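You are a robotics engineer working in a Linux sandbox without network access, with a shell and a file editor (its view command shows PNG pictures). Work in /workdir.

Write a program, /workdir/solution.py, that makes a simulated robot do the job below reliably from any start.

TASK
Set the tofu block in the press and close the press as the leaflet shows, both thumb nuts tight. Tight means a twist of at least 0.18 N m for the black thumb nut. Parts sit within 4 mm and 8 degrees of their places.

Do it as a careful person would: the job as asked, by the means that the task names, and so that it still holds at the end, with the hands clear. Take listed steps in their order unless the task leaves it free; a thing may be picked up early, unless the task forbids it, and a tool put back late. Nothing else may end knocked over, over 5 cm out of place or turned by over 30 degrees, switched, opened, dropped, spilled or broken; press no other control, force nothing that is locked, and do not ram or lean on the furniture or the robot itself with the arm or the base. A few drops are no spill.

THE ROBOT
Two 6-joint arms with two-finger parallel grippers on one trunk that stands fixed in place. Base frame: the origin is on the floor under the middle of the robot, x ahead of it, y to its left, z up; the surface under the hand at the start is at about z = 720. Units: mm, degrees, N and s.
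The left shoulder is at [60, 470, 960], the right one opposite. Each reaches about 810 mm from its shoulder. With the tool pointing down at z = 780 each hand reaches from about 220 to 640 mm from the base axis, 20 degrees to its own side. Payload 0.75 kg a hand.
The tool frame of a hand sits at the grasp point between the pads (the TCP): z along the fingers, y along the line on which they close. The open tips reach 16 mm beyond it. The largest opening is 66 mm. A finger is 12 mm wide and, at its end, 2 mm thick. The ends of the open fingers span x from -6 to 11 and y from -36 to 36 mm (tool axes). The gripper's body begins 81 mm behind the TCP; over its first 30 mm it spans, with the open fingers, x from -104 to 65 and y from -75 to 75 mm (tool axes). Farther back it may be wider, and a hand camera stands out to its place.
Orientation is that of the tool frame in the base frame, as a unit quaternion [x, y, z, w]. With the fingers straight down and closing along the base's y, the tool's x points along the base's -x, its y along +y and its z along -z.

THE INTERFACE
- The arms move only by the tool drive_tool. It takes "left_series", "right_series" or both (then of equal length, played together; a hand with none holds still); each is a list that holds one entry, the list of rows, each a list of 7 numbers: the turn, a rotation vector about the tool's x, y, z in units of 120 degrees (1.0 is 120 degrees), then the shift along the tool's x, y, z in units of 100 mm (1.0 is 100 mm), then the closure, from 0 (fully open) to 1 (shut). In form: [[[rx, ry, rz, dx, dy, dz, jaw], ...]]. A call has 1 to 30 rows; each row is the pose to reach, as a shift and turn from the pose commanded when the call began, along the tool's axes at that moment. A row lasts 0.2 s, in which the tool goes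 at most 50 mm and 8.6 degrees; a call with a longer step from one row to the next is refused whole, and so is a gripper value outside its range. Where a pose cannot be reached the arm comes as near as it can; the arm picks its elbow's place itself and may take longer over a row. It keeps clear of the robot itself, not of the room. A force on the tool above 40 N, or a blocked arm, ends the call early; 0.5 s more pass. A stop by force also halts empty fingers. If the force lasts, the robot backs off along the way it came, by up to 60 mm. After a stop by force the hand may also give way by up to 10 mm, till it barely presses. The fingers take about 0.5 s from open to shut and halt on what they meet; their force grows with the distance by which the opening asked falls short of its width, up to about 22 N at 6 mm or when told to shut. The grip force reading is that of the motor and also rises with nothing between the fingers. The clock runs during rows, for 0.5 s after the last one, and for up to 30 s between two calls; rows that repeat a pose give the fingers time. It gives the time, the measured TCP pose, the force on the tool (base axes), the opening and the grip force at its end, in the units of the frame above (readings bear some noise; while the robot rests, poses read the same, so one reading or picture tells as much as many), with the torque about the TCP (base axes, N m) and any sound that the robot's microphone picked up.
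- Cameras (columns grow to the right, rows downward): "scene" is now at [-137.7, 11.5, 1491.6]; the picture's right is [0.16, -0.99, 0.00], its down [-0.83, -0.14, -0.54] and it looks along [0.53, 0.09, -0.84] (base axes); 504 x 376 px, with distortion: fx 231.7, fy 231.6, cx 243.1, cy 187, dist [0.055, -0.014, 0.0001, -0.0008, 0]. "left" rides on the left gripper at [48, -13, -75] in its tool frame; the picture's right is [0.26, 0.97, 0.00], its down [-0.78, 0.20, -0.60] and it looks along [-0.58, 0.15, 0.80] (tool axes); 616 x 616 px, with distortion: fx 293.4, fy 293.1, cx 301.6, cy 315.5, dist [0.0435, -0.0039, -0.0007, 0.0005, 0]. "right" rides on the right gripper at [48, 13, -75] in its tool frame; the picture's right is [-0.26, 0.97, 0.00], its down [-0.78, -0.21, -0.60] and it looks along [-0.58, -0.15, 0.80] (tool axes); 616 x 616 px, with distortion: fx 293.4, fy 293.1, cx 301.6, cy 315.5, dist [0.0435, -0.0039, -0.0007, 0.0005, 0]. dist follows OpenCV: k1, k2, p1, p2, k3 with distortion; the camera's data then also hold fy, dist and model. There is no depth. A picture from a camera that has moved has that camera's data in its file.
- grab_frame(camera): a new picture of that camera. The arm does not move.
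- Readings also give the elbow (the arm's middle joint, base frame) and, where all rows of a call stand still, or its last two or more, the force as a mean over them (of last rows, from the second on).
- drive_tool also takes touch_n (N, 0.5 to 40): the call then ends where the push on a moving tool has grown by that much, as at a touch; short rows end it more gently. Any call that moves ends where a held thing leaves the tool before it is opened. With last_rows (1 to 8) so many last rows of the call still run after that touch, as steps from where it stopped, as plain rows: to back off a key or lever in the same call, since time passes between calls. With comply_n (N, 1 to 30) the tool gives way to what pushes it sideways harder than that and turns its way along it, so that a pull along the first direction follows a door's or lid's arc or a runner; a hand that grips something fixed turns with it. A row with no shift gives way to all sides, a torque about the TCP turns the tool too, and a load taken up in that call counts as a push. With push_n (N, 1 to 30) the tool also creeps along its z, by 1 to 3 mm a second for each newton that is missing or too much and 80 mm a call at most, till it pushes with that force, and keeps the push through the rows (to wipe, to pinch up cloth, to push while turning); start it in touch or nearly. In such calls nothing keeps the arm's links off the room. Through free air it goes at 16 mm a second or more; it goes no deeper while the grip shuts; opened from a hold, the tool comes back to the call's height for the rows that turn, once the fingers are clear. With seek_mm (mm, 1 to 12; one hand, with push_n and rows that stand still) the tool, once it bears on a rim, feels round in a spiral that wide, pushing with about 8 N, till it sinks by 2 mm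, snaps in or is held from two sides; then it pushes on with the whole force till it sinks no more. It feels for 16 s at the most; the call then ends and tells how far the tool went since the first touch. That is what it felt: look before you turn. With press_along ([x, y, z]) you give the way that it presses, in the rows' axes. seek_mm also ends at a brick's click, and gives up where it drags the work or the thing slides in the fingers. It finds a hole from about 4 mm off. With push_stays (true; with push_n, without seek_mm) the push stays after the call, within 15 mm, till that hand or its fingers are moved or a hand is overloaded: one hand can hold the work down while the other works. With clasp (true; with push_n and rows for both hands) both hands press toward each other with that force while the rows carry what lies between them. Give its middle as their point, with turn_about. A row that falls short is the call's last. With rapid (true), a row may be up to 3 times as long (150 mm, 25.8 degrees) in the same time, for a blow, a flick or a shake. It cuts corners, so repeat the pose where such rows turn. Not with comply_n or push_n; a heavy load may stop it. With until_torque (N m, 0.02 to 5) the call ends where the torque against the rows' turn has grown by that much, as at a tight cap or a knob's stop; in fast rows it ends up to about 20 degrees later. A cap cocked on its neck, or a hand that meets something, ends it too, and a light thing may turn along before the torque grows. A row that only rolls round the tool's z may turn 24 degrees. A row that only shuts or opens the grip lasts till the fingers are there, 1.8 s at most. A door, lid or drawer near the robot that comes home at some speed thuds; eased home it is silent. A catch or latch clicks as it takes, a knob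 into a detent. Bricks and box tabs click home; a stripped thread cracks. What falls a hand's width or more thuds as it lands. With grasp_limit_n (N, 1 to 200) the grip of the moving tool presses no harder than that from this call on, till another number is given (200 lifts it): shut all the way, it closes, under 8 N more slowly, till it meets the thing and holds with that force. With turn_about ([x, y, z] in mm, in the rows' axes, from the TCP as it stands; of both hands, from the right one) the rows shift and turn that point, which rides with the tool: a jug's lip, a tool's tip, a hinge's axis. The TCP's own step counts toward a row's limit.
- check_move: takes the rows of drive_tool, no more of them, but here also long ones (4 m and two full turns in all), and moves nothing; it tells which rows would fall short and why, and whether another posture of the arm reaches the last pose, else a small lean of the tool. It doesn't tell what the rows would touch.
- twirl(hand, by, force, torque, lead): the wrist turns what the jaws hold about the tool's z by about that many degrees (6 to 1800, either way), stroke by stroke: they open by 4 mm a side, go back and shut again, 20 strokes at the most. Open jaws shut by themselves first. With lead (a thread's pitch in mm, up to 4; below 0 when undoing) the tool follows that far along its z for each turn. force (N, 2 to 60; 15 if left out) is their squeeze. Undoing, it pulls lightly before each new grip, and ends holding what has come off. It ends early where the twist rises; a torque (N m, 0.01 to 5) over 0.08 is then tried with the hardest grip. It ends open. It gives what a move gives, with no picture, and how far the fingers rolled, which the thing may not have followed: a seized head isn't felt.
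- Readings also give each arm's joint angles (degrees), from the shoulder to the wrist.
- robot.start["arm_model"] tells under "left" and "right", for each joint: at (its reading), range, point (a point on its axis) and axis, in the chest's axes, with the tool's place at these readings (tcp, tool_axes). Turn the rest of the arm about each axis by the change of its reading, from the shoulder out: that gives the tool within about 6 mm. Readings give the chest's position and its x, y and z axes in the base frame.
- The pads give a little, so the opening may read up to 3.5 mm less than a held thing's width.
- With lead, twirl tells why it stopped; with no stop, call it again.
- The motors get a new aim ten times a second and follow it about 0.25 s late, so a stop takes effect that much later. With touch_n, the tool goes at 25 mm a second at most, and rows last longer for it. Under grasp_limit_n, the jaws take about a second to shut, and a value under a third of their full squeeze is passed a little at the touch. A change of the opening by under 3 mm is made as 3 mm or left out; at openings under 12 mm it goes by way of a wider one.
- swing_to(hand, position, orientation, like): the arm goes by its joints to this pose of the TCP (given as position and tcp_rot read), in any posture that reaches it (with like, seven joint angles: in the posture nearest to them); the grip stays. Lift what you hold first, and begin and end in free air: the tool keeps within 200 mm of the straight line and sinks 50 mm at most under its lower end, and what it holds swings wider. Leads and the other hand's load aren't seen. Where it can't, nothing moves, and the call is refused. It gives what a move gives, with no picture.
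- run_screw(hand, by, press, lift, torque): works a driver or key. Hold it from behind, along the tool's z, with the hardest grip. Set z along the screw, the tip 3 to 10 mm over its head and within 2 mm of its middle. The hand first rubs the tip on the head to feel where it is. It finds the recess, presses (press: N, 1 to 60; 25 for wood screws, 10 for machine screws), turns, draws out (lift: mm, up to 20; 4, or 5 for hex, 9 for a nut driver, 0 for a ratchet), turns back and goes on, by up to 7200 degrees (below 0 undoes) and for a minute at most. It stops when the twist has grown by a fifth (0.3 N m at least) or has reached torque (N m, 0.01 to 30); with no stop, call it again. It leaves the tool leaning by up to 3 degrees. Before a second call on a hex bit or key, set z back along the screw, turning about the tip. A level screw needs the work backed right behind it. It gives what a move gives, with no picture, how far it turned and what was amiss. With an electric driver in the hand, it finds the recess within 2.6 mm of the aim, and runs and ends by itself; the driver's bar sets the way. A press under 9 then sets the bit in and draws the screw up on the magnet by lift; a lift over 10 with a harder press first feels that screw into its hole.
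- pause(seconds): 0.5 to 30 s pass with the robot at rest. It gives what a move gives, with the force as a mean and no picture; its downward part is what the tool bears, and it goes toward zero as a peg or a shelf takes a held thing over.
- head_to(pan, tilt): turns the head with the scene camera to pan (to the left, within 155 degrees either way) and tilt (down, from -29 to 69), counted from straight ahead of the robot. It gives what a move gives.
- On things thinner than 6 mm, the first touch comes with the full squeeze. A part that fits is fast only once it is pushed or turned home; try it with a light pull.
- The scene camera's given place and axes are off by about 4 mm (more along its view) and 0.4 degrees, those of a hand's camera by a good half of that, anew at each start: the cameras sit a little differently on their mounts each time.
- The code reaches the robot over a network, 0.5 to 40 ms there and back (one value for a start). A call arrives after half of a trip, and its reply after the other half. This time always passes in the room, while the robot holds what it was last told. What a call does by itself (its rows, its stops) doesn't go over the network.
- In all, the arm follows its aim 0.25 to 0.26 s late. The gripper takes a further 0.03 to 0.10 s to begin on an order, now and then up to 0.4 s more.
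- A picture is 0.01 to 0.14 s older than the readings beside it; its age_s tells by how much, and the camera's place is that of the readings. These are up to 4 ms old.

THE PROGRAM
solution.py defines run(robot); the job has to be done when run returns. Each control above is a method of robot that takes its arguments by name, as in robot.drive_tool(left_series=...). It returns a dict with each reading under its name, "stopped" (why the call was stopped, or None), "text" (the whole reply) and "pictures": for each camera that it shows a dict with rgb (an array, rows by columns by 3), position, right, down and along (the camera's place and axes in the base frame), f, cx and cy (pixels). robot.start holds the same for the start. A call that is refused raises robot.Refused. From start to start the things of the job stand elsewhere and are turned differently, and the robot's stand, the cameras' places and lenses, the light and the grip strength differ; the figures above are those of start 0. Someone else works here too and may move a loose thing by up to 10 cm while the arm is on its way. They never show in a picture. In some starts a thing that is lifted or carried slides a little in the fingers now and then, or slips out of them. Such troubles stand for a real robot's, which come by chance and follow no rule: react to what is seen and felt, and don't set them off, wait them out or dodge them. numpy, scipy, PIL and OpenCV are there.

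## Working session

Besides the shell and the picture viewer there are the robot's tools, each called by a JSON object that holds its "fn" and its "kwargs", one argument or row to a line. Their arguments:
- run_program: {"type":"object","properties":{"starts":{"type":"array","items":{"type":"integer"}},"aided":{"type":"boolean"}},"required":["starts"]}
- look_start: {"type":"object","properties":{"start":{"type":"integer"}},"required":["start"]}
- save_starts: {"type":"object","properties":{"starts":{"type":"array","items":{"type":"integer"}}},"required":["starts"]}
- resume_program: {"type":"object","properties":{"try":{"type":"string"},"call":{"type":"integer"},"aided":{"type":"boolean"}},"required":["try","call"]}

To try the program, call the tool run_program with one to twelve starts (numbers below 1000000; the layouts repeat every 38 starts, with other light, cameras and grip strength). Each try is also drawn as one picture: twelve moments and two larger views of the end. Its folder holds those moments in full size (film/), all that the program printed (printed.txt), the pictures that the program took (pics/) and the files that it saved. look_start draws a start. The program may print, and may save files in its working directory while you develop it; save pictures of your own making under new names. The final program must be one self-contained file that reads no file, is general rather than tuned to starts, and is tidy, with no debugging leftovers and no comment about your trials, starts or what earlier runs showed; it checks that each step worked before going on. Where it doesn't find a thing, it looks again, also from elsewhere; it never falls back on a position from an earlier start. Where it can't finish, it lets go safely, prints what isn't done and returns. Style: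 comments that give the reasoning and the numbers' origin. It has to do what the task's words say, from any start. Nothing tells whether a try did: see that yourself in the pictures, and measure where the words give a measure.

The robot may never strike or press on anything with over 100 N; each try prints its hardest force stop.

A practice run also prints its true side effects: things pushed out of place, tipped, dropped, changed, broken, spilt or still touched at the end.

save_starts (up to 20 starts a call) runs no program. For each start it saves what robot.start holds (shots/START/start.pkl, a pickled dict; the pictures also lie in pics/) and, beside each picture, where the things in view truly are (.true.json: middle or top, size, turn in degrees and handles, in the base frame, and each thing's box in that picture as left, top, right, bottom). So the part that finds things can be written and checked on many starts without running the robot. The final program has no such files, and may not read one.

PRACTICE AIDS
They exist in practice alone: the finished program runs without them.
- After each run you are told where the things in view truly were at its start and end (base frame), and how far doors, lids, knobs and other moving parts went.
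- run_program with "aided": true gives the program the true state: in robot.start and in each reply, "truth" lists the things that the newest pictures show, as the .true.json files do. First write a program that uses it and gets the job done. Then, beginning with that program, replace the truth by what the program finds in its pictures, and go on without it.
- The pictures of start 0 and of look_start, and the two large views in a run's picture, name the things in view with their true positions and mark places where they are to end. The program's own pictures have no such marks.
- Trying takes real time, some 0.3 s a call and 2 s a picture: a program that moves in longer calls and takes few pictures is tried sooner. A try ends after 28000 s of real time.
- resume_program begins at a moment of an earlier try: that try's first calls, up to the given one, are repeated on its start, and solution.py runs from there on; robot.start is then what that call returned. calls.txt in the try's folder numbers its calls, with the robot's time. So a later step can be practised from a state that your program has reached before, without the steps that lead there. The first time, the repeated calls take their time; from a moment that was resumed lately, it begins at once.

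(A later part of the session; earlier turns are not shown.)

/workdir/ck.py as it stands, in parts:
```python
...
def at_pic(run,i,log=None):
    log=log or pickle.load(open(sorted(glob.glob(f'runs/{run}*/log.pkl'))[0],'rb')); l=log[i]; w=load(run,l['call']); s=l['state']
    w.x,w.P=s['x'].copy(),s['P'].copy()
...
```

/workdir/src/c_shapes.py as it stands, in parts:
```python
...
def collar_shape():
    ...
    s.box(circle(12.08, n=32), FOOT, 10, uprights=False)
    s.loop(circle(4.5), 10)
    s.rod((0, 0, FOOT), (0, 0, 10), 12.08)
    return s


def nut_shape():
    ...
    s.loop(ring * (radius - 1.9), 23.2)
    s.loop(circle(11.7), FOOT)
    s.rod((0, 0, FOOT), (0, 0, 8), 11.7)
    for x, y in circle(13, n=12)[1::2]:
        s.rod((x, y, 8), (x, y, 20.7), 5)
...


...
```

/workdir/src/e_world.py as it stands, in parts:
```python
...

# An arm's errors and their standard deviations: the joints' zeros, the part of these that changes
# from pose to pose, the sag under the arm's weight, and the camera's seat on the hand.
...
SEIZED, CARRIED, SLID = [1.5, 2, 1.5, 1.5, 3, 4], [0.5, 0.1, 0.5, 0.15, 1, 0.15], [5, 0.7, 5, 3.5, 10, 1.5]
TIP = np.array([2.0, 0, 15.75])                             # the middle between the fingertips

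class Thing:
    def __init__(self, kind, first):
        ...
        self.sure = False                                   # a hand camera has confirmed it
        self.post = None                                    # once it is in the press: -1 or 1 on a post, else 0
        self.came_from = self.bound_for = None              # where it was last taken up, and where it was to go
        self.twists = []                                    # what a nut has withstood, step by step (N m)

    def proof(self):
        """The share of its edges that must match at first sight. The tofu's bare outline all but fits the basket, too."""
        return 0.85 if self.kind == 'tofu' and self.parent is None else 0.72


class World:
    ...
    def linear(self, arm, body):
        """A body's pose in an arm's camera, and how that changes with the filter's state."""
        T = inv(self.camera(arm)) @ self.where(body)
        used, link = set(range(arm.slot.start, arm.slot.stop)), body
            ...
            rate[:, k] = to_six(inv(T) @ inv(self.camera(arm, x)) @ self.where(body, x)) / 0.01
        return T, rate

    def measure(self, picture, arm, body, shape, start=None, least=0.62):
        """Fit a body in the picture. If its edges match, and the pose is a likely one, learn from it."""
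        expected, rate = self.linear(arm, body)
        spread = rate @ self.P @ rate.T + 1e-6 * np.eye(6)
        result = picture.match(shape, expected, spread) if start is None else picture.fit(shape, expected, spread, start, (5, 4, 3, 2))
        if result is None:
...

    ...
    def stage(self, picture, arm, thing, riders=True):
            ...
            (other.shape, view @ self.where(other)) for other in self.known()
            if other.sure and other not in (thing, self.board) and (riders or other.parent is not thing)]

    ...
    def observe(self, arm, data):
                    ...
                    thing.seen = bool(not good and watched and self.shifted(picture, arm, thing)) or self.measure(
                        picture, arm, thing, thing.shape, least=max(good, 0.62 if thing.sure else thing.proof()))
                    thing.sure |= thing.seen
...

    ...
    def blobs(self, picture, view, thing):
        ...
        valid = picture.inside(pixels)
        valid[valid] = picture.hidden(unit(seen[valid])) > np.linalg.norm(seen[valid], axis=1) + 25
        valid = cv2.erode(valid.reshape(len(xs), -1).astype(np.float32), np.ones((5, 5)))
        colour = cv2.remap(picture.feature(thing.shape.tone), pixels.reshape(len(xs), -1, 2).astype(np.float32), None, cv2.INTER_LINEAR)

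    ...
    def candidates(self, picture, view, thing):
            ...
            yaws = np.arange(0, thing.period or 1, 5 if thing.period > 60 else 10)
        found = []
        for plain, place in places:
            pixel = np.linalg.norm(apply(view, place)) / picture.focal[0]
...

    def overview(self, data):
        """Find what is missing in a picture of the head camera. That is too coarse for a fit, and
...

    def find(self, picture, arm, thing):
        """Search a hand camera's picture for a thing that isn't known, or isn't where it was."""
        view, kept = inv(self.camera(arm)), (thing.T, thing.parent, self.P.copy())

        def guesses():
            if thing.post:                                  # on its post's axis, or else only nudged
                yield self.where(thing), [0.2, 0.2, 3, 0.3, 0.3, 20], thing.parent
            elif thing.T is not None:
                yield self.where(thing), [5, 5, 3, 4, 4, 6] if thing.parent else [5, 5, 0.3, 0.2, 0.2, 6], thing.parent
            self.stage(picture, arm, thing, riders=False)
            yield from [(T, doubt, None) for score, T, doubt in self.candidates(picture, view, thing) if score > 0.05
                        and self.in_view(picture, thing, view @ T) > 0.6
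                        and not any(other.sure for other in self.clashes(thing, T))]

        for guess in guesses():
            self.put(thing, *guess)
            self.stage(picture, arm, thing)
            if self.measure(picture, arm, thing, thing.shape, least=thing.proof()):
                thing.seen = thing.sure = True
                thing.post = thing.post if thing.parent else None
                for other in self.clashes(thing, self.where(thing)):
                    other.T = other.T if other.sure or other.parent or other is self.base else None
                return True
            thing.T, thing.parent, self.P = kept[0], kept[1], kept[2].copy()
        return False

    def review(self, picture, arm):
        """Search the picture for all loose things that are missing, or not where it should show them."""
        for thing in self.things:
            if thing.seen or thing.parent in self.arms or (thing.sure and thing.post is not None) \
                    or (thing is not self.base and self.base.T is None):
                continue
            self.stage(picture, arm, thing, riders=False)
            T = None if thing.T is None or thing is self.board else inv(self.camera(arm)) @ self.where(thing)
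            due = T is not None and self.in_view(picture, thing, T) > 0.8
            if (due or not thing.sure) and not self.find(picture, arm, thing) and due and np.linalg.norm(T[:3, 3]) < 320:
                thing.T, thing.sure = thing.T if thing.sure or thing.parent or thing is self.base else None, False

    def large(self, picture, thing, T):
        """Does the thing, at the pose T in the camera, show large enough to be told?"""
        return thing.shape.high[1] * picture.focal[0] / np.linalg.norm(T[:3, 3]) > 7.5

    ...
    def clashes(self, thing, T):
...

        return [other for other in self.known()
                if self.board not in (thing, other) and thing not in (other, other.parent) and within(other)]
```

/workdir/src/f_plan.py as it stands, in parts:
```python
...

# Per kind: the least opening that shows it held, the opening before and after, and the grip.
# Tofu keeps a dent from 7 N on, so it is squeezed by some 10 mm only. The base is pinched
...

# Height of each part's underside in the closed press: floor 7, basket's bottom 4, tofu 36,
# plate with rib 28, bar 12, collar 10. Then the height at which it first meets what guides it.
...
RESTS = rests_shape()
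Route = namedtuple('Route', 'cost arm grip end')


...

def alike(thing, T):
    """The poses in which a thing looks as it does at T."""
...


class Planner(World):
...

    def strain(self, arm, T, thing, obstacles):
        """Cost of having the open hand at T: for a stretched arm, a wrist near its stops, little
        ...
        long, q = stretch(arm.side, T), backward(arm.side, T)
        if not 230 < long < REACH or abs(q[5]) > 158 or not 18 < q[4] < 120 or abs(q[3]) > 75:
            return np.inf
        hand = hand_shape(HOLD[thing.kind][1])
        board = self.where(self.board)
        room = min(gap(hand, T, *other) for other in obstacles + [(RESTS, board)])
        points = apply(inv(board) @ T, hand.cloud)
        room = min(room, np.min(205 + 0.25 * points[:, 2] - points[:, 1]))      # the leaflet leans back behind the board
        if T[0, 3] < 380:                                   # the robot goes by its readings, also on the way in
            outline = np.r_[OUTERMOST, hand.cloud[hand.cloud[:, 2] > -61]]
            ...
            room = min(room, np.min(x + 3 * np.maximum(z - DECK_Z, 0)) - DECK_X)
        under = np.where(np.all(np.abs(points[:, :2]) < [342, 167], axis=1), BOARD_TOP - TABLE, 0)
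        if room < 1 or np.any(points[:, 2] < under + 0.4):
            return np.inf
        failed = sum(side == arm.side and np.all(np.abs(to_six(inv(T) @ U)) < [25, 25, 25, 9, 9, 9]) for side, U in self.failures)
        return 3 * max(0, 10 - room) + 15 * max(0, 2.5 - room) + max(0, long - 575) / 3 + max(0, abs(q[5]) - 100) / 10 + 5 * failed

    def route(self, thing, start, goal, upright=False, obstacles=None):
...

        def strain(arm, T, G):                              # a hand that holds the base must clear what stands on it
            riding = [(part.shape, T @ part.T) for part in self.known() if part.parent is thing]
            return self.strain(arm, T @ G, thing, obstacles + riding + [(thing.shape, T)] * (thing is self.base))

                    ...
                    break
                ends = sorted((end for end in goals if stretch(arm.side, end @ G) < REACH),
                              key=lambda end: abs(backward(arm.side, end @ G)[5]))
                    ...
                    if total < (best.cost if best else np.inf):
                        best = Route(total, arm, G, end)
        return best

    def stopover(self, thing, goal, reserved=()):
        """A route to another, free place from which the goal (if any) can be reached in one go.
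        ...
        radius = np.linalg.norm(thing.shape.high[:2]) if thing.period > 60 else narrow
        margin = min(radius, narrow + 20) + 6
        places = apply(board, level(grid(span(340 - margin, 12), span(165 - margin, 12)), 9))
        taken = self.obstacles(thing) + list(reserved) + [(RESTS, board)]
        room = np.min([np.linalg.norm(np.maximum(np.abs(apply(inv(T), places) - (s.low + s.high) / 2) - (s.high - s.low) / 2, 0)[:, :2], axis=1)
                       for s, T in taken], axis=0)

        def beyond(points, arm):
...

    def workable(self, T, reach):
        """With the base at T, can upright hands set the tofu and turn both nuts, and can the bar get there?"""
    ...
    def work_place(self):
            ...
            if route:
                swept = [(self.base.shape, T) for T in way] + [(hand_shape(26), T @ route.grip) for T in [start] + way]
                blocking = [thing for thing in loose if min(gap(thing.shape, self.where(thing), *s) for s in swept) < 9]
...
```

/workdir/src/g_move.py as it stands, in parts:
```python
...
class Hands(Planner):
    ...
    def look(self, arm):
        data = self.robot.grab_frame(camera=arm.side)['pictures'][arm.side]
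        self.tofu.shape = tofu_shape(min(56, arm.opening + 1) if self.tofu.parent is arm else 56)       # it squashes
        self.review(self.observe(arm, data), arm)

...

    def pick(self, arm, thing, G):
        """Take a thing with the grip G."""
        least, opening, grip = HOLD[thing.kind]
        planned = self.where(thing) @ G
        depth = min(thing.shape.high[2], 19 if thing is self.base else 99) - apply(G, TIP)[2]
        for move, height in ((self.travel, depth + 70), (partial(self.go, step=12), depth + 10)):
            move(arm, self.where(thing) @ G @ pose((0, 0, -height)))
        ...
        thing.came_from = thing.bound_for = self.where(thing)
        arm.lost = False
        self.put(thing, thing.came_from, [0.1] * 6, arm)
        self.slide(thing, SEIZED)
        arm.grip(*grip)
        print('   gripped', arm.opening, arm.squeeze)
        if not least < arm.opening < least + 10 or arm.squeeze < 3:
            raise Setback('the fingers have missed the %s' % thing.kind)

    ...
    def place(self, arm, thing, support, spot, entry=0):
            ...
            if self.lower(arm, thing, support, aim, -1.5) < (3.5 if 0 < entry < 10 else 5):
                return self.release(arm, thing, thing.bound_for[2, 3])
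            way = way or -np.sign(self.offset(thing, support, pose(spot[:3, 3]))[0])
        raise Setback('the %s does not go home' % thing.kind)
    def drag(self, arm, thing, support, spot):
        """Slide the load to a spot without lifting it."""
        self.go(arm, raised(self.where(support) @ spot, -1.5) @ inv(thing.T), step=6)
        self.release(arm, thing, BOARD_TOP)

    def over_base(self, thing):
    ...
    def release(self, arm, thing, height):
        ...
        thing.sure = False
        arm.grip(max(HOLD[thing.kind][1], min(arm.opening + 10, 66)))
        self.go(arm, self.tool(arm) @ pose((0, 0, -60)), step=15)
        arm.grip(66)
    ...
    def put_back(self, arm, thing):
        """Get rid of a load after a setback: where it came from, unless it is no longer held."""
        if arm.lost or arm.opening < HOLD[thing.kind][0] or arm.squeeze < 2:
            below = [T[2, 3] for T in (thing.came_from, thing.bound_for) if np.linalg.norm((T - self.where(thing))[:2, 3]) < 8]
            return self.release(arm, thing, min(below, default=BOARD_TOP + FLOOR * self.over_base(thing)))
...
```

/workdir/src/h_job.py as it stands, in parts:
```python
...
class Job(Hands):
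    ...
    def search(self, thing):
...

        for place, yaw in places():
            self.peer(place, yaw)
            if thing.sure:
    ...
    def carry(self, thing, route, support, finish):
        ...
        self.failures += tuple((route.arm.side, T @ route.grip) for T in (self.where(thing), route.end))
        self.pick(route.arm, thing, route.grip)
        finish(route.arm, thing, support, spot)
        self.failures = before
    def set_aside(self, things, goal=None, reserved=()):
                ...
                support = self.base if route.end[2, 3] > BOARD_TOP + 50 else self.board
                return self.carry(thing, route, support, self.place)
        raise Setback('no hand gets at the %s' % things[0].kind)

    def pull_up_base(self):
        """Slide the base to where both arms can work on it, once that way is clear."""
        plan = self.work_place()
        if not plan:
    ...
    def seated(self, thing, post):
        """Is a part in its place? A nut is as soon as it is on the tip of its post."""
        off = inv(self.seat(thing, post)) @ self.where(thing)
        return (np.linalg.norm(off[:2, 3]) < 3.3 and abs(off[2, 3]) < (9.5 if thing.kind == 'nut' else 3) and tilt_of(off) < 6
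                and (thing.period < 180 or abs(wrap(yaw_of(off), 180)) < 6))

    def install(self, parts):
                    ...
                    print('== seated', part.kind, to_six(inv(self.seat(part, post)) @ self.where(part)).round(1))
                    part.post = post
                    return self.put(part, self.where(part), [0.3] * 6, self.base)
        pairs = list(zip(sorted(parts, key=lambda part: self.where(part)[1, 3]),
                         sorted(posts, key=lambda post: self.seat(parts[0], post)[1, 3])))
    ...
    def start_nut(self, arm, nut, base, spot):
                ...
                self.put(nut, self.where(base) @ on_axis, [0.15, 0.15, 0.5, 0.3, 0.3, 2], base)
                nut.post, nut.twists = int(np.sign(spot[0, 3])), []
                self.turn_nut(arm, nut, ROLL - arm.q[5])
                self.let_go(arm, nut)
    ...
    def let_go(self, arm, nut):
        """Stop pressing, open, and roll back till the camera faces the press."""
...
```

View /workdir/v/a.png

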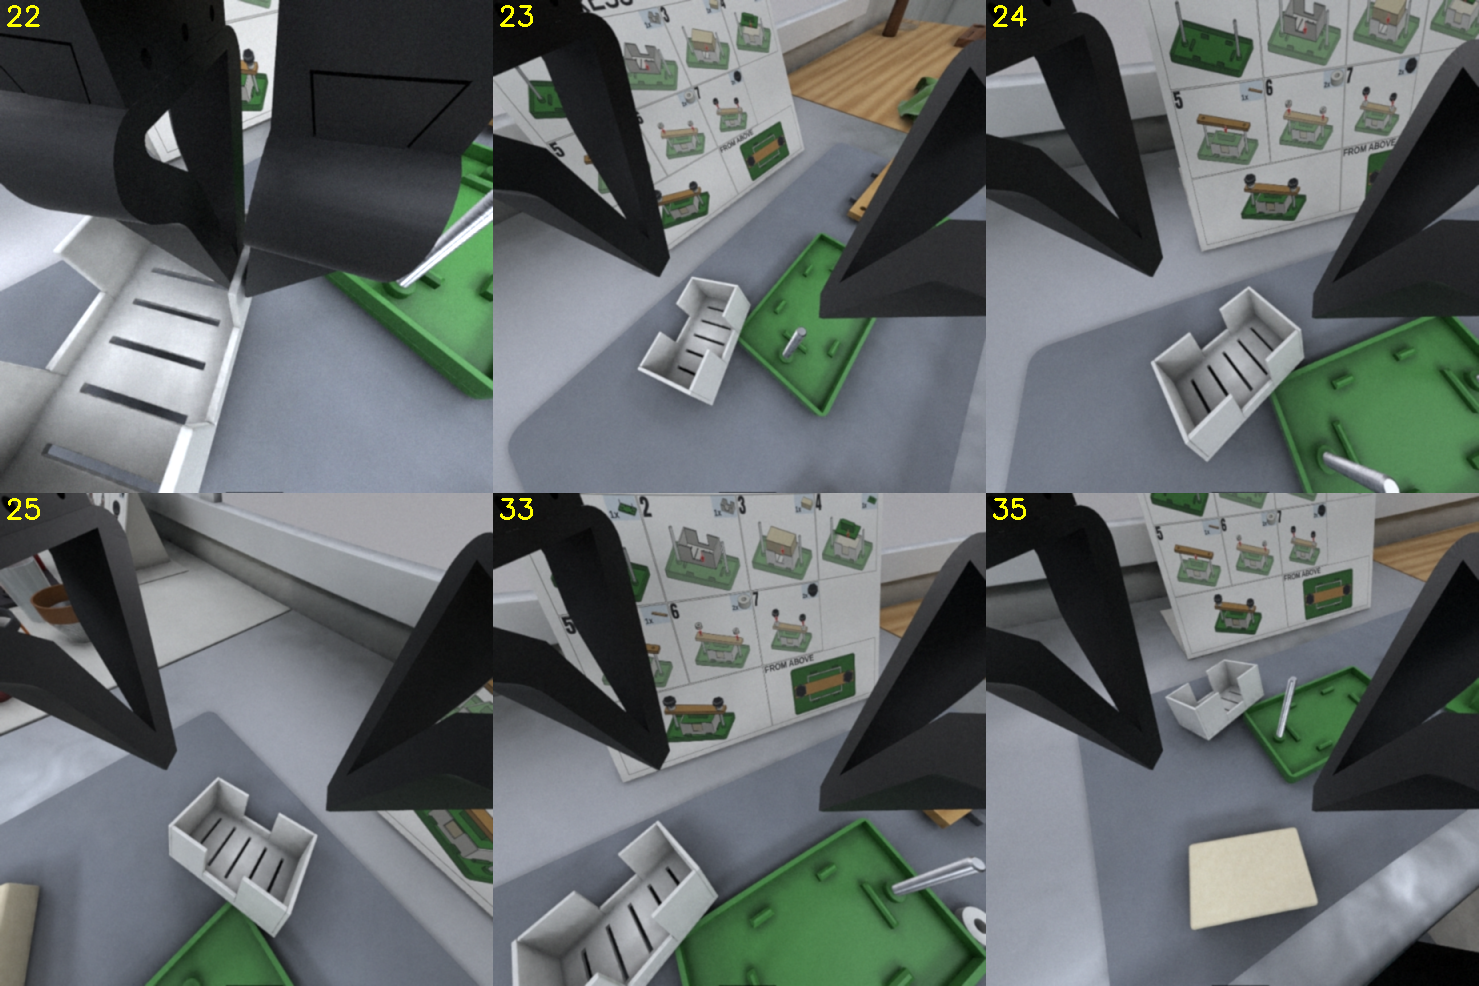

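```bash
cd /workdir; rm -rf src_bak4; cp -r src src_bak4; cat > /tmp/e4.py <<'E'
from ed import *
sub('c_shapes.py','''    s.loop(circle(11.7), FOOT)
''','''    s.loop(circle(11.7), FOOT)
    s.loop(circle(4.2), FOOT)
''',
'''    s.loop(circle(4.5), 10)
''','''    s.loop(circle(4.5), 10)
    s.loop(circle(4.5), FOOT)
''')
sub('e_world.py',
'''# An arm's errors''','''# The other ways in which a thing can lie on a flat top, as a turn about one of its axes.
LIES = {'bar': [('x', 90)], 'tofu': [('x', 90)], 'collar': [('x', 90)], 'basket': [('x', 90), ('y', 90), ('x', 180)],
        'plate': [('x', 135), ('y', 133), ('x', 180)], 'nut': [('y', 58), ('y', 90), ('y', 180)]}

# An arm's errors''',
'''        self.post = None  ''','''        self.tumbled = False                                # it may lie anyhow, not only upright
        self.post = None  ''',
'''        self.twists = []  ''','''        self.width = 0                                      # where it was last gripped
        self.twists = []  ''',
'''        """The share of its edges that must match at first sight. The tofu's bare outline all but fits the basket, too."""
        return 0.85 if self.kind == 'tofu' and self.parent is None else 0.72
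''','''        """The share of its edges that must match: more at first sight than where it is known or was
        put. The tofu's bare outline all but fits the basket, too."""
        return 0.62 if self.sure or self.parent else 0.85 if self.kind == 'tofu' else 0.72

    def lying(self, R):
        """Its pose when turned by R, with its middle over the origin and its lowest point at height 0."""
        points = self.shape.cloud @ R.T
        return pose(-np.r_[(points.min(0) + points.max(0))[:2] / 2, points[:, 2].min()], R)
''',
'''            if other.sure and other not in''','''            if (other.sure or other.parent) and other not in''',
'''least=max(good, 0.62 if thing.sure else thing.proof()))''','''least=max(good, thing.proof()))''',
'''    def measure(self, picture, arm, body, shape, start=None, least=0.62):
        """Fit a body in the picture. If its edges match, and the pose is a likely one, learn from it."""
        expected, rate = self.linear(arm, body)
        spread = rate @ self.P @ rate.T + 1e-6 * np.eye(6)
''','''    def measure(self, picture, arm, body, shape, start=None, least=0.62):
        """Fit a body in the picture. If its edges match, and the pose is a likely one, learn from it."""
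        expected, rate, spread = self.linear(arm, body)
''',
'''        """A body's pose in an arm's camera, and how that changes with the filter's state."""
''','''        """A body's pose in an arm's camera, how that changes with the filter's state, and its covariance."""
''',
'''        return T, rate
''','''        return T, rate, rate @ self.P @ rate.T + 1e-6 * np.eye(6)
''',
'''            expected, rate = self.linear(arm, body)
            spread, change = rate @ self.P @ rate.T + 1e-6 * np.eye(6), to_six(inv(expected) @ T)
''','''            expected, rate, spread = self.linear(arm, body)
            change = to_six(inv(expected) @ T)
''',
'''> np.linalg.norm(seen[valid], axis=1) + 25
''','''> np.linalg.norm(seen[valid], axis=1) + (-20 if thing.tumbled else 25)
''')
between('e_world.py','        found = []\n        for plain, place in places:','    def overview(self','''        lies = [(np.eye(4), yaws)]
        if thing.tumbled:
            lies += [(thing.lying(turn(*lie)), yaws if lie[1] == 180 else range(0, 360, 10)) for lie in LIES[thing.kind]]
            reach += 5
        found = []
        for plain, place in places:
            pixel = np.linalg.norm(apply(view, place)) / picture.focal[0]
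            blur = max(0.8, 0.02 * size / pixel)
            shifts = span(reach, 1.2 * blur * pixel)
            moves = grid(shifts, shifts, [0], [0], [0], [0])
            for n, (lie, headings) in enumerate(lies):
                moves_along = moves @ np.kron(np.eye(2), lie[:3, :3])
                scans = [(*picture.scan(thing.shape, view @ T @ lie, moves_along, blur, plain=0.5 * thing.tumbled), doubt)
                         for yaw in headings for T, doubt in self.resting(thing, place, yaw)]
                score, T, doubt = max(scans, key=lambda scan: scan[0])
                if T is not None:
                    doubts = [doubt] * (n == 0) + [PROPPED] * thing.tumbled
                    found += [(score * plain / (plain + 0.3), inv(view) @ T, doubt) for doubt in doubts]
        return sorted(found, key=lambda candidate: -candidate[0])

''')
between('e_world.py','    def find(self','    def large(self','''    def find(self, picture, arm, thing):
        """Search a hand camera's picture for a thing that isn't known, or isn't where it was. One
        that may lie anyhow half matches in several ways, so there the best match counts."""
        view, kept = inv(self.camera(arm)), (thing.T, thing.parent, thing.sure, thing.matched, self.P.copy())

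        def guesses():
            if thing.post:                                  # on its post's axis, or else only nudged
                yield self.where(thing), [0.2, 0.2, 3, 0.3, 0.3, 20], thing.parent
            elif thing.T is not None:
                upright = thing.parent is None and tilt_of(self.where(thing)) < 2
                yield self.where(thing), [5, 5, 0.3, 0.2, 0.2, 6] if upright else [5, 5, 3, 4, 4, 6], thing.parent
            self.stage(picture, arm, thing, riders=False)
            yield from [(T, doubt, None) for score, T, doubt in self.candidates(picture, view, thing)[:10] if score > 0.05
                        and self.in_view(picture, thing, view @ T) > 0.6
                        and not any(other.sure for other in self.clashes(thing, T))]

        def attempt(guess, least):
            self.put(thing, *guess)
            self.stage(picture, arm, thing)
            thing.sure, thing.matched = False, 0.0
            found, matched = self.measure(picture, arm, thing, thing.shape, least=max(least, thing.proof())), thing.matched
            if not found:
                thing.T, thing.parent, thing.sure, thing.matched, self.P = *kept[:4], kept[4].copy()
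            return found, matched

        def merit(guess):
            return attempt(guess, np.inf)[1] - 0.05 * (guess[1] is PROPPED)

        for guess in sorted(guesses(), key=merit)[-1:] if thing.tumbled else guesses():
            if attempt(guess, kept[3] + 0.08 if thing.seen else 0.72)[0]:
                thing.seen = thing.sure = True
                thing.post = thing.post if thing.parent else None
                for other in self.clashes(thing, self.where(thing)):
                    other.T = other.T if other.sure or other.parent or other is self.base else None
                return True
        return False

    def review(self, picture, arm):
        """Search the picture for all loose things that are missing, or not where or as it should show them."""
        for thing in self.things:
            if thing.parent in self.arms or (thing.sure and thing.post is not None) or (thing is not self.base and self.base.T is None):
                continue
            self.stage(picture, arm, thing, riders=False)
            T = None if thing.T is None or thing is self.board else inv(self.camera(arm)) @ self.where(thing)
            due = T is not None and self.in_view(picture, thing, T) > 0.8
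            if thing.seen:
                if thing.tumbled and due and thing.matched < 0.85:
                    self.find(picture, arm, thing)
            elif (due or not thing.sure) and not self.find(picture, arm, thing) and due and np.linalg.norm(T[:3, 3]) < 320:
                thing.T, thing.sure = thing.T if thing.sure or thing.parent or thing is self.base else None, False

''')
sub('e_world.py',
'''TIP = np.array(''','''PROPPED = [6, 6, 6, 10, 10, 10]                             # the doubt about a thing that may lean on something
TIP = np.array(''',
'''        return [other for other in self.known()
                if self.board not in (thing, other) and thing not in (other, other.parent) and within(other)]''',
'''        return [other for other in self.known() if self.board not in (thing, other) and thing not in (other, other.parent)
                and not (thing.tumbled and other is self.base) and within(other)]''')

between('f_plan.py','# Per kind: the least opening','# Height of each part','''WIDTH = {'base': 6, 'basket': 3, 'tofu': 56, 'plate': 16, 'bar': 30, 'collar': 24, 'nut': 31}       # between the pads

# Where a thing that has tumbled can be pinched: a point, the axis along which the fingers close, the width there.
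X, Y, Z = np.eye(3)
PINCHES = {'nut': [((0, 0, 13), turn('z', a) @ X, 35 if a % 60 else 31) for a in range(0, 180, 30)],
           'collar': [((0, 0, 5), turn('z', a) @ X, 24) for a in range(0, 180, 15)],
           'bar': [((0, 0, 6), Y, 30), ((0, 0, 6), Z, 12)],
           'tofu': [((0, 0, 18), Y, 56), ((0, 0, 18), Z, 36)],
           'plate': [((0, 0, 17), Y, 16), ((0, 0, 3), Y, 58)] + [(p, Z, 6) for p in grid([-38, 0, 38], [-20, 20], [3])],
           'basket': [(p, X, 3) for p in grid([-51.5, 51.5], [-18, 0, 18], [36])] + [(p, Y, 3) for p in grid([-28, 28], [-31.5, 31.5], [36])]
           + [(p, Z, 46) for p in grid([-34, 34], [-26, 26], [23])]}

''')
sub('f_plan.py',
'''Route = namedtuple('Route', 'cost arm grip end')
''','''Route = namedtuple('Route', 'cost arm grip width end')


def opening_for(width):
    return min(width + 20, 66)
''',
'''def alike(thing, T):''','''def pinches(kind, T):
    """Tool poses in the frame of a thing that lies at T, each with a cost and the width: from above,
    leaning as far as a hand can over a top."""
    for point, axis, width in PINCHES[kind]:
        for y in (axis, -axis) * bool(abs(T[2, :3] @ axis) < 0.75):
            x = unit(np.cross(T[2, :3], y))
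            for lean, depth in grid(span(48, 6), (7, 2)):
                G = pose(point, np.c_[x, y, np.cross(x, y)] @ turn('y', -lean)) @ pose(depth * Z - TIP)
                yield 0.1 * lean + 7 - depth, G, width


def alike(thing, T):''',
'''    def strain(self, arm, T, thing, obstacles):''','''    def strain(self, arm, T, width, obstacles):''',
'''        if not 230 < long < REACH or''','''        if not 230 < long < REACH + 4 or''',
'''        hand = hand_shape(HOLD[thing.kind][1])
        board = self.where(self.board)
        room = min(gap(hand, T, *other) for other in obstacles + [(RESTS, board)])
        points = apply(inv(board) @ T, hand.cloud)
        room = min(room, np.min(205 + 0.25 * points[:, 2] - points[:, 1]))      # the leaflet leans back behind the board
''','''        hand, board = hand_shape(opening_for(width)), self.where(self.board)
        points = apply(inv(board) @ T, hand.cloud)
        under = np.where(np.all(np.abs(points[:, :2]) < [342, 167], axis=1), BOARD_TOP - TABLE, 0)
        if np.any(points[:, 2] < under + np.where(hand.cloud[:, 2] < -35, 5, 0.4)):
            return np.inf
        room = min(gap(hand, T, *other) for other in obstacles + [(RESTS, board)])
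        room = min(room, np.min(205 + 0.25 * points[:, 2] - points[:, 1]))      # the leaflet leans back behind the board
''',
'''        under = np.where(np.all(np.abs(points[:, :2]) < [342, 167], axis=1), BOARD_TOP - TABLE, 0)
        if room < 1 or np.any(points[:, 2] < under + 0.4):
            return np.inf
        failed''','''        if room < 1:
            return np.inf
        failed''',
'''        return 3 * max(0, 10 - room) + 15 * max(0, 2.5 - room) + max(0, long - 575) / 3 + max(0, abs(q[5]) - 100) / 10 + 5 * failed
''','''        return (3 * max(0, 10 - room) + 15 * max(0, 2.5 - room) + max(0, long - 575) / 3 + 5 * max(0, long - REACH)
                + max(0, abs(q[5]) - 100) / 10 + 5 * failed)
''',
'''return self.strain(arm, T @ G, thing, obstacles''','''return self.strain(arm, T @ G, WIDTH[thing.kind], obstacles''',
'''if stretch(arm.side, end @ G) < REACH),''','''if stretch(arm.side, end @ G) < REACH + 4),''',
'''best = Route(total, arm, G, end)''','''best = Route(total, arm, G, WIDTH[thing.kind], end)''',
'''    def stopover(self, thing, goal, reserved=()):''','''    def spaces(self, margin, taken):
        """Places on the board that keep a margin from its edge, and the room between each and some shapes."""
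        places = apply(self.where(self.board), level(grid(span(340 - margin, 12), span(165 - margin, 12)), 9))
        beyond = [np.abs(apply(inv(T), places) - (s.low + s.high) / 2) - (s.high - s.low) / 2 for s, T in taken]
        return places, np.linalg.norm(np.maximum(beyond, 0)[..., :2], axis=2).min(0)

    def stopover(self, thing, goal, reserved=()):''',
'''        margin = min(radius, narrow + 20) + 6
        places = apply(board, level(grid(span(340 - margin, 12), span(165 - margin, 12)), 9))
        taken = self.obstacles(thing) + list(reserved) + [(RESTS, board)]
        room = np.min([np.linalg.norm(np.maximum(np.abs(apply(inv(T), places) - (s.low + s.high) / 2) - (s.high - s.low) / 2, 0)[:, :2], axis=1)
                       for s, T in taken], axis=0)
''','''        taken = self.obstacles(thing) + list(reserved) + [(RESTS, board)]
        places, room = self.spaces(min(radius, narrow + 20) + 6, taken)
''',
'''    def workable(self''','''    def righting(self, thing):
        """A route that takes a tumbled thing to a roomy place and as near to upright as one grip can.
        The hand leans one way to take it and the other way to set it down: a quarter turn at best."""
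        start, obstacles, best = self.where(thing), self.obstacles(thing), None
        taken = obstacles + [(RESTS, self.where(self.board))]
        places, room = self.spaces(50, taken)
        options = []
        for cost, G, width in pinches(thing.kind, start):
            level_pose = turn('x', 180 * (len(LIES[thing.kind]) == 1 and G[2, 2] > 0))      # some have no wrong side up
            way = level_pose @ G[:3, 2]
            options.append((cost, np.degrees(np.arccos(-way[2])), unit(np.cross(Z, way)), level_pose, G, width))
        for arm in self.arms:
            comfort = (2 * np.maximum(110 - room, 0) + np.maximum(np.linalg.norm(places - SHOULDER[arm.side], axis=1) - 520, 0)
                       + np.maximum(340 - places[:, 0], 0) + 0.05 * np.linalg.norm(places - start[:3, 3], axis=1))
            place = places[comfort.argmin()]
            for cost, angle, axis, level_pose, G, width in sorted(options, key=lambda option: option[0] + 2 * max(option[1] - 46, 0)):
                cost += 0.1 * comfort.min()
                if best and cost + 2 * max(angle - 46, 0) >= best.cost:
                    break
                cost += self.strain(arm, start @ G, width, obstacles + [(thing.shape, start)])
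                for left, yaw in grid(np.unique(np.maximum(angle - np.array([46, 38, 25]), 0)), range(0, 360, 30)):
                    if cost + 2 * left >= (best.cost if best else np.inf):
                        break
                    end = flat(*place, yaw) @ thing.lying(from_six(np.r_[0, 0, 0, axis * left])[:3, :3] @ level_pose)
                    total = cost + 2 * left + self.strain(arm, end @ G, width, obstacles)
                    if total < (best.cost if best else np.inf) and min(gap(thing.shape, end, *other) for other in taken) > 10:
                        best = Route(total, arm, G, width, end)
        return best

    def workable(self''',
'''[(hand_shape(26), T @ route.grip)''','''[(hand_shape(opening_for(route.width)), T @ route.grip)''')

sub('g_move.py',
'''        self.tofu.shape = tofu_shape(min(56, arm.opening + 1) if self.tofu.parent is arm else 56)       # it squashes
''','''        squashed = self.tofu.parent is arm and self.tofu.width == 56
        self.tofu.shape = tofu_shape(min(56, arm.opening + 1) if squashed else 56)
''',
'''    def pick(self, arm, thing, G):
        """Take a thing with the grip G."""
        least, opening, grip = HOLD[thing.kind]
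        planned = self.where(thing) @ G
        depth = min(thing.shape.high[2], 19 if thing is self.base else 99) - apply(G, TIP)[2]
''','''    def holds(self, arm, thing):
        """Do the fingers stand and press as they should on that thing? The pads give by up to 3.5 mm."""
        least = max(thing.width - (13 if thing is self.tofu else 4), 1)
        return not arm.lost and least < arm.opening < least + 10 and arm.squeeze > 2.5

    def pick(self, arm, thing, G, width):
        """Take a thing with the grip G. Tofu keeps a dent from 7 N on, so it is squeezed by some
        10 mm only. The base is pinched aslant, so a hard grip would tip it."""
        planned, opening = self.where(thing) @ G, opening_for(width)
        points = apply(inv(G), thing.shape.cloud)
        depth = TIP[2] - points[np.all(np.abs(points[:, :2]) < [15, opening / 2 + 15], axis=1), 2].min()
''',
'''        arm.lost = False
''','''        arm.lost, thing.width = False, width
''',
'''        arm.grip(*grip)
''','''        arm.grip(*(width - 12, 8.5, True) if thing is self.tofu else (0, 6 if thing is self.base else 200))
''',
'''        if not least < arm.opening < least + 10 or arm.squeeze < 3:
''','''        if not self.holds(arm, thing):
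''',
'''                return self.release(arm, thing, thing.bound_for[2, 3])
''','''                thing.tumbled = False
                return self.release(arm, thing, thing.bound_for[2, 3])
''',
'''        """Slide the load to a spot without lifting it."""
        self.go(arm, raised(self.where(support) @ spot, -1.5) @ inv(thing.T), step=6)
        self.release(arm, thing, BOARD_TOP)
''','''        """Slide the load to a spot without lifting it. Its friction bends the arm by a centimetre or
        so, which the aim has to make up for."""
        goal, beyond = self.where(support) @ spot, np.array([0, 0, -1.0])
        for _ in range(4):
            self.go(arm, pose(beyond) @ goal @ inv(thing.T), step=6)
            miss = (goal - self.where(thing))[:3, 3] * [1, 1, 0]
            if np.linalg.norm(miss) < 3.5:
                break
            beyond += miss * min(1, 8 / np.linalg.norm(miss))
        arm.follow([arm.q])
        self.release(arm, thing, BOARD_TOP)
        if np.linalg.norm((self.where(thing) - thing.came_from)[:2, 3]) < 3:
            raise Setback('the %s does not slide' % thing.kind)

    def tip(self, arm, thing, support, spot):
        """Set the load down as it is turned at the spot, and let it topple the rest of the way."""
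        thing.bound_for, thing.tumbled = self.where(support) @ spot, True
        self.go(arm, raised(self.tool(arm), 30), step=8)
        self.look(arm)
        self.travel(arm, raised(thing.bound_for, 30) @ inv(thing.T))
        self.look(arm)
        self.sink(arm, thing.bound_for @ inv(thing.T))
        self.release(arm, thing, BOARD_TOP)
''',
'''        arm.grip(max(HOLD[thing.kind][1], min(arm.opening + 10, 66)))
''','''        arm.grip(max(opening_for(thing.width), min(arm.opening + 10, 66)))
''',
'''        if arm.lost or arm.opening < HOLD[thing.kind][0] or arm.squeeze < 2:
''','''        thing.tumbled = thing is not self.base
        if not self.holds(arm, thing):
''')
sub('h_job.py',
'''        for place, yaw in places():
''','''        thing.tumbled = thing.kind in LIES
        for place, yaw in places():
''',
'''        self.pick(route.arm, thing, route.grip)
''','''        self.pick(route.arm, thing, route.grip, route.width)
''',
'''                return self.carry(thing, route, support, self.place)
''','''                return self.carry(thing, route, support, self.place)
            route = tilt_of(self.where(thing)) > 20 and self.righting(thing)
            if route:
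                print('== right', thing.kind, route.arm.side, round(route.cost), round(tilt_of(self.where(thing))), round(tilt_of(route.end)))
                return self.carry(thing, route, self.board, self.tip)
''',
'''        arm.follow([arm.q])
        arm.grip(HOLD['nut'][1])''','''        arm.follow([arm.q])
        arm.grip(opening_for(WIDTH['nut']))''',
'''        arm.grip(HOLD['nut'][1])''','''        arm.grip(opening_for(WIDTH['nut']))''',
'''        off = inv(self.seat(thing, post)) @ self.where(thing)
        return (np.linalg.norm(off[:2, 3]) < 3.3 and abs(off[2, 3]) < (9.5 if thing.kind == 'nut' else 3) and tilt_of(off) < 6
''','''        off = inv(self.seat(thing, post)) @ self.where(thing)
        height, tilt = {'nut': (9.5, 6), 'plate': (4.5, 3)}.get(thing.kind, (3, 6))
        return (np.linalg.norm(off[:2, 3]) < 3.3 and abs(off[2, 3]) < height and tilt_of(off) < tilt
''',
'''        """Is a part in its place? A nut is as soon as it is on the tip of its post."""
''','''        """Is a part in its place? A nut is as soon as it is on the tip of its post. The plate may
        seem too high, as the gap round it looks like its edge; on the basket's rim it would be tilted."""
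''',
'''                    part.post = post
                    return self.put(part, self.where(part), [0.3] * 6, self.base)
''','''                    T = self.where(part)
                    height = (T if part.kind == 'nut' else self.seat(part, post))[2, 3]
                    part.post, part.tumbled = post, False
                    return self.put(part, flat(*T[:2, 3], height, yaw_of(T)), [0.4] * 6, self.base)
''',
'''                nut.post, nut.twists = int(np.sign(spot[0, 3])), []
''','''                nut.post, nut.tumbled, nut.twists = int(np.sign(spot[0, 3])), False, []
''',
'''REACH - 2 if groups else REACH + 20):''','''REACH + (20 if not groups else -2 if self.basket.post is None else 2)):''')
E
python3 /tmp/e4.py; grep -n "HOLD" src/*.py; sed -i 's/e,rate=self.linear(arm,body)/e,rate,_=self.linear(arm,body)/' t33.py
cat > t34.py <<'E'
"""t34.py RUN idx thing-index : find a tumbled thing afresh"""
from ck import *
run=sys.argv[1]; log=pickle.load(open(sorted(glob.glob(f'runs/{run}*/log.pkl'))[0],'rb')); ims=[]
_m=World.measure
def measure(self,picture,arm,body,shape,start=None,least=0.62):
    T0=self.where(body); r=_m(self,picture,arm,body,shape,start,least)
    if V and least>1: print('      try',to_six(T0)[:3].round(),'tilt %.0f'%tilt_of(T0),'matched %.2f'%body.matched)
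    return r
World.measure=measure; V=len(sys.argv)>4
for i in eval(sys.argv[2]):
    w,arm,data,l=at_pic(run,i,log); t=w.things[int(sys.argv[3])]
    for o in w.things: o.tumbled=False; o.width=56
    t.T=None; t.sure=False; t.parent=None; t.tumbled=True; t.seen=False; t.matched=0
    pic=w.observe(arm,data); t0=time.process_time(); ok=w.find(pic,arm,t); C=inv(w.camera(arm))
    tr=[(u['centre'],u['tilt']) for u in l['truth'] or [] if NAMES.get(u['name'])==t.kind]
    print(i,ok,'%.1fs'%(time.process_time()-t0),ok and ('%.2f'%t.matched,apply(w.where(t),(t.shape.low+t.shape.high)/2).round(),round(tilt_of(w.where(t)))),tr)
    im=cv2.rotate(draw(pic,[(o.shape,C@w.where(o)) for o in w.known() if o is not w.board]+[(pic.fingers,C@w.tool(arm))],1,5),cv2.ROTATE_180)
    cv2.putText(im,str(i),(5,25),0,0.9,(0,255,255),2); ims.append(im)
mont(ims[:6],'v/a.png',3,1)
E
export OMP_NUM_THREADS=1; python3 t34.py 031_start1 "[23,24,25,26,33,35]" 5 v; python3 t34.py 031_start5 "range(102,110)" 6;
```

```text
      try [494. 202. 782.] tilt 90 matched 0.91
      try [485. 176. 729.] tilt 0 matched 0.48
      try [485. 176. 729.] tilt 0 matched 0.95
      try [494. 179. 775.] tilt 180 matched 0.63
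      try [499. 181. 762.] tilt 90 matched 0.68
      try [396.  95. 775.] tilt 180 matched 0.54
      try [408. 133. 782.] tilt 90 matched 0.55
      try [ 480. -102.  782.] tilt 90 matched 0.17
      try [458. -42. 762.] tilt 90 matched 0.24
23 True 12.6s ('0.95', array([489., 177., 762.]), 20) [([489.0, 178.0, 762.0], 20)]
      try [497. 177. 782.] tilt 90 matched 0.73
      try [460. 141. 762.] tilt 90 matched 0.42
      try [482. 175. 729.] tilt 0 matched 0.43
      try [482. 175. 729.] tilt 0 matched 0.58
      try [495. 141. 775.] tilt 180 matched 0.46
      try [428. 105. 782.] tilt 90 matched 0.11
      try [426.  47. 775.] tilt 180 matched 0.17
      try [464.  73. 729.] tilt 0 matched 0.21
      try [464.  73. 729.] tilt 0 matched 0.22
24 True 13.2s ('0.73', array([474., 172., 768.]), 89) [([489.0, 178.0, 762.0], 20)]
      try [484. 175. 729.] tilt 0 matched 0.54
      try [484. 175. 729.] tilt 0 matched 0.61
      try [503. 166. 782.] tilt 90 matched 0.78
      try [495. 179. 762.] tilt 90 matched 0.57
      try [484. 175. 775.] tilt 180 matched 0.58
      try [580.  68. 761.] tilt 99 matched 0.31
      try [621.  94. 776.] tilt 83 matched 0.19
      try [634.  76. 722.] tilt 6 matched 0.14
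      try [634.  76. 722.] tilt 6 matched 0.17
      try [615.  81. 769.] tilt 171 matched 0.67
25 True 12.4s ('0.78', array([480., 159., 780.]), 89) [([489.0, 178.0, 762.0], 20)]
      try [433. -91. 762.] tilt 90 matched 0.29
      try [ 368. -210.  729.] tilt 0 matched 0.23
      try [ 368. -210.  729.] tilt 0 matched 0.35
      try [400. -43. 782.] tilt 90 matched 0.50
      try [ 369. -268.  762.] tilt 90 matched 0.32
      try [526. 194. 782.] tilt 90 matched 0.50
      try [ 399. -115.  775.] tilt 180 matched 0.40
      try [484. 173. 729.] tilt 0 matched 0.25
26 False 9.7s False [([489.0, 178.0, 762.0], 20)]
      try [459. 146. 782.] tilt 90 matched 0.70
      try [494. 178. 729.] tilt 0 matched 0.50
      try [494. 178. 729.] tilt 0 matched 0.52
      try [494. 178. 775.] tilt 180 matched 0.60
      try [440. -85. 762.] tilt 90 matched 0.12
33 False 8.9s False [([489.0, 178.0, 762.0], 20)]
      try [495. 177. 729.] tilt 0 matched 0.36
      try [495. 177. 729.] tilt 0 matched 0.96
      try [498. 175. 775.] tilt 180 matched 0.42
      try [488. 116. 762.] tilt 90 matched 0.22
      try [399.  62. 775.] tilt 180 matched 0.87
      try [505. 194. 782.] tilt 90 matched 0.30
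35 True 8.0s ('0.96', array([490., 178., 762.]), 20) [([489.0, 178.0, 762.0], 20)]
102 True 6.6s ('0.90', array([ 405., -292.,  739.]), 179) [([414.0, -290.0, 740.0], 180), ([488.0, -123.0, 740.0], 0)]
103 True 9.5s ('0.89', array([ 405., -292.,  740.]), 180) [([414.0, -290.0, 740.0], 180), ([488.0, -123.0, 740.0], 0)]
104 True 7.9s ('0.85', array([ 404., -292.,  741.]), 0) [([414.0, -290.0, 740.0], 180), ([488.0, -123.0, 740.0], 0)]
105 True 6.6s ('0.90', array([ 405., -292.,  740.]), 179) [([414.0, -290.0, 740.0], 180), ([488.0, -123.0, 740.0], 0)]
106 True 8.3s ('0.89', array([ 405., -292.,  735.]), 0) [([414.0, -290.0, 740.0], 180), ([488.0, -123.0, 740.0], 0)]
107 True 8.5s ('0.80', array([ 404., -292.,  741.]), 0) [([414.0, -290.0, 740.0], 180), ([488.0, -123.0, 740.0], 0)]
108 True 7.4s ('0.88', array([ 404., -293.,  740.]), 179) [([414.0, -290.0, 740.0], 180), ([488.0, -123.0, 740.0], 0)]
109 True 8.1s ('0.89', array([ 405., -293.,  740.]), 180) [([414.0, -290.0, 740.0], 180), ([488.0, -123.0, 740.0], 0)]
```

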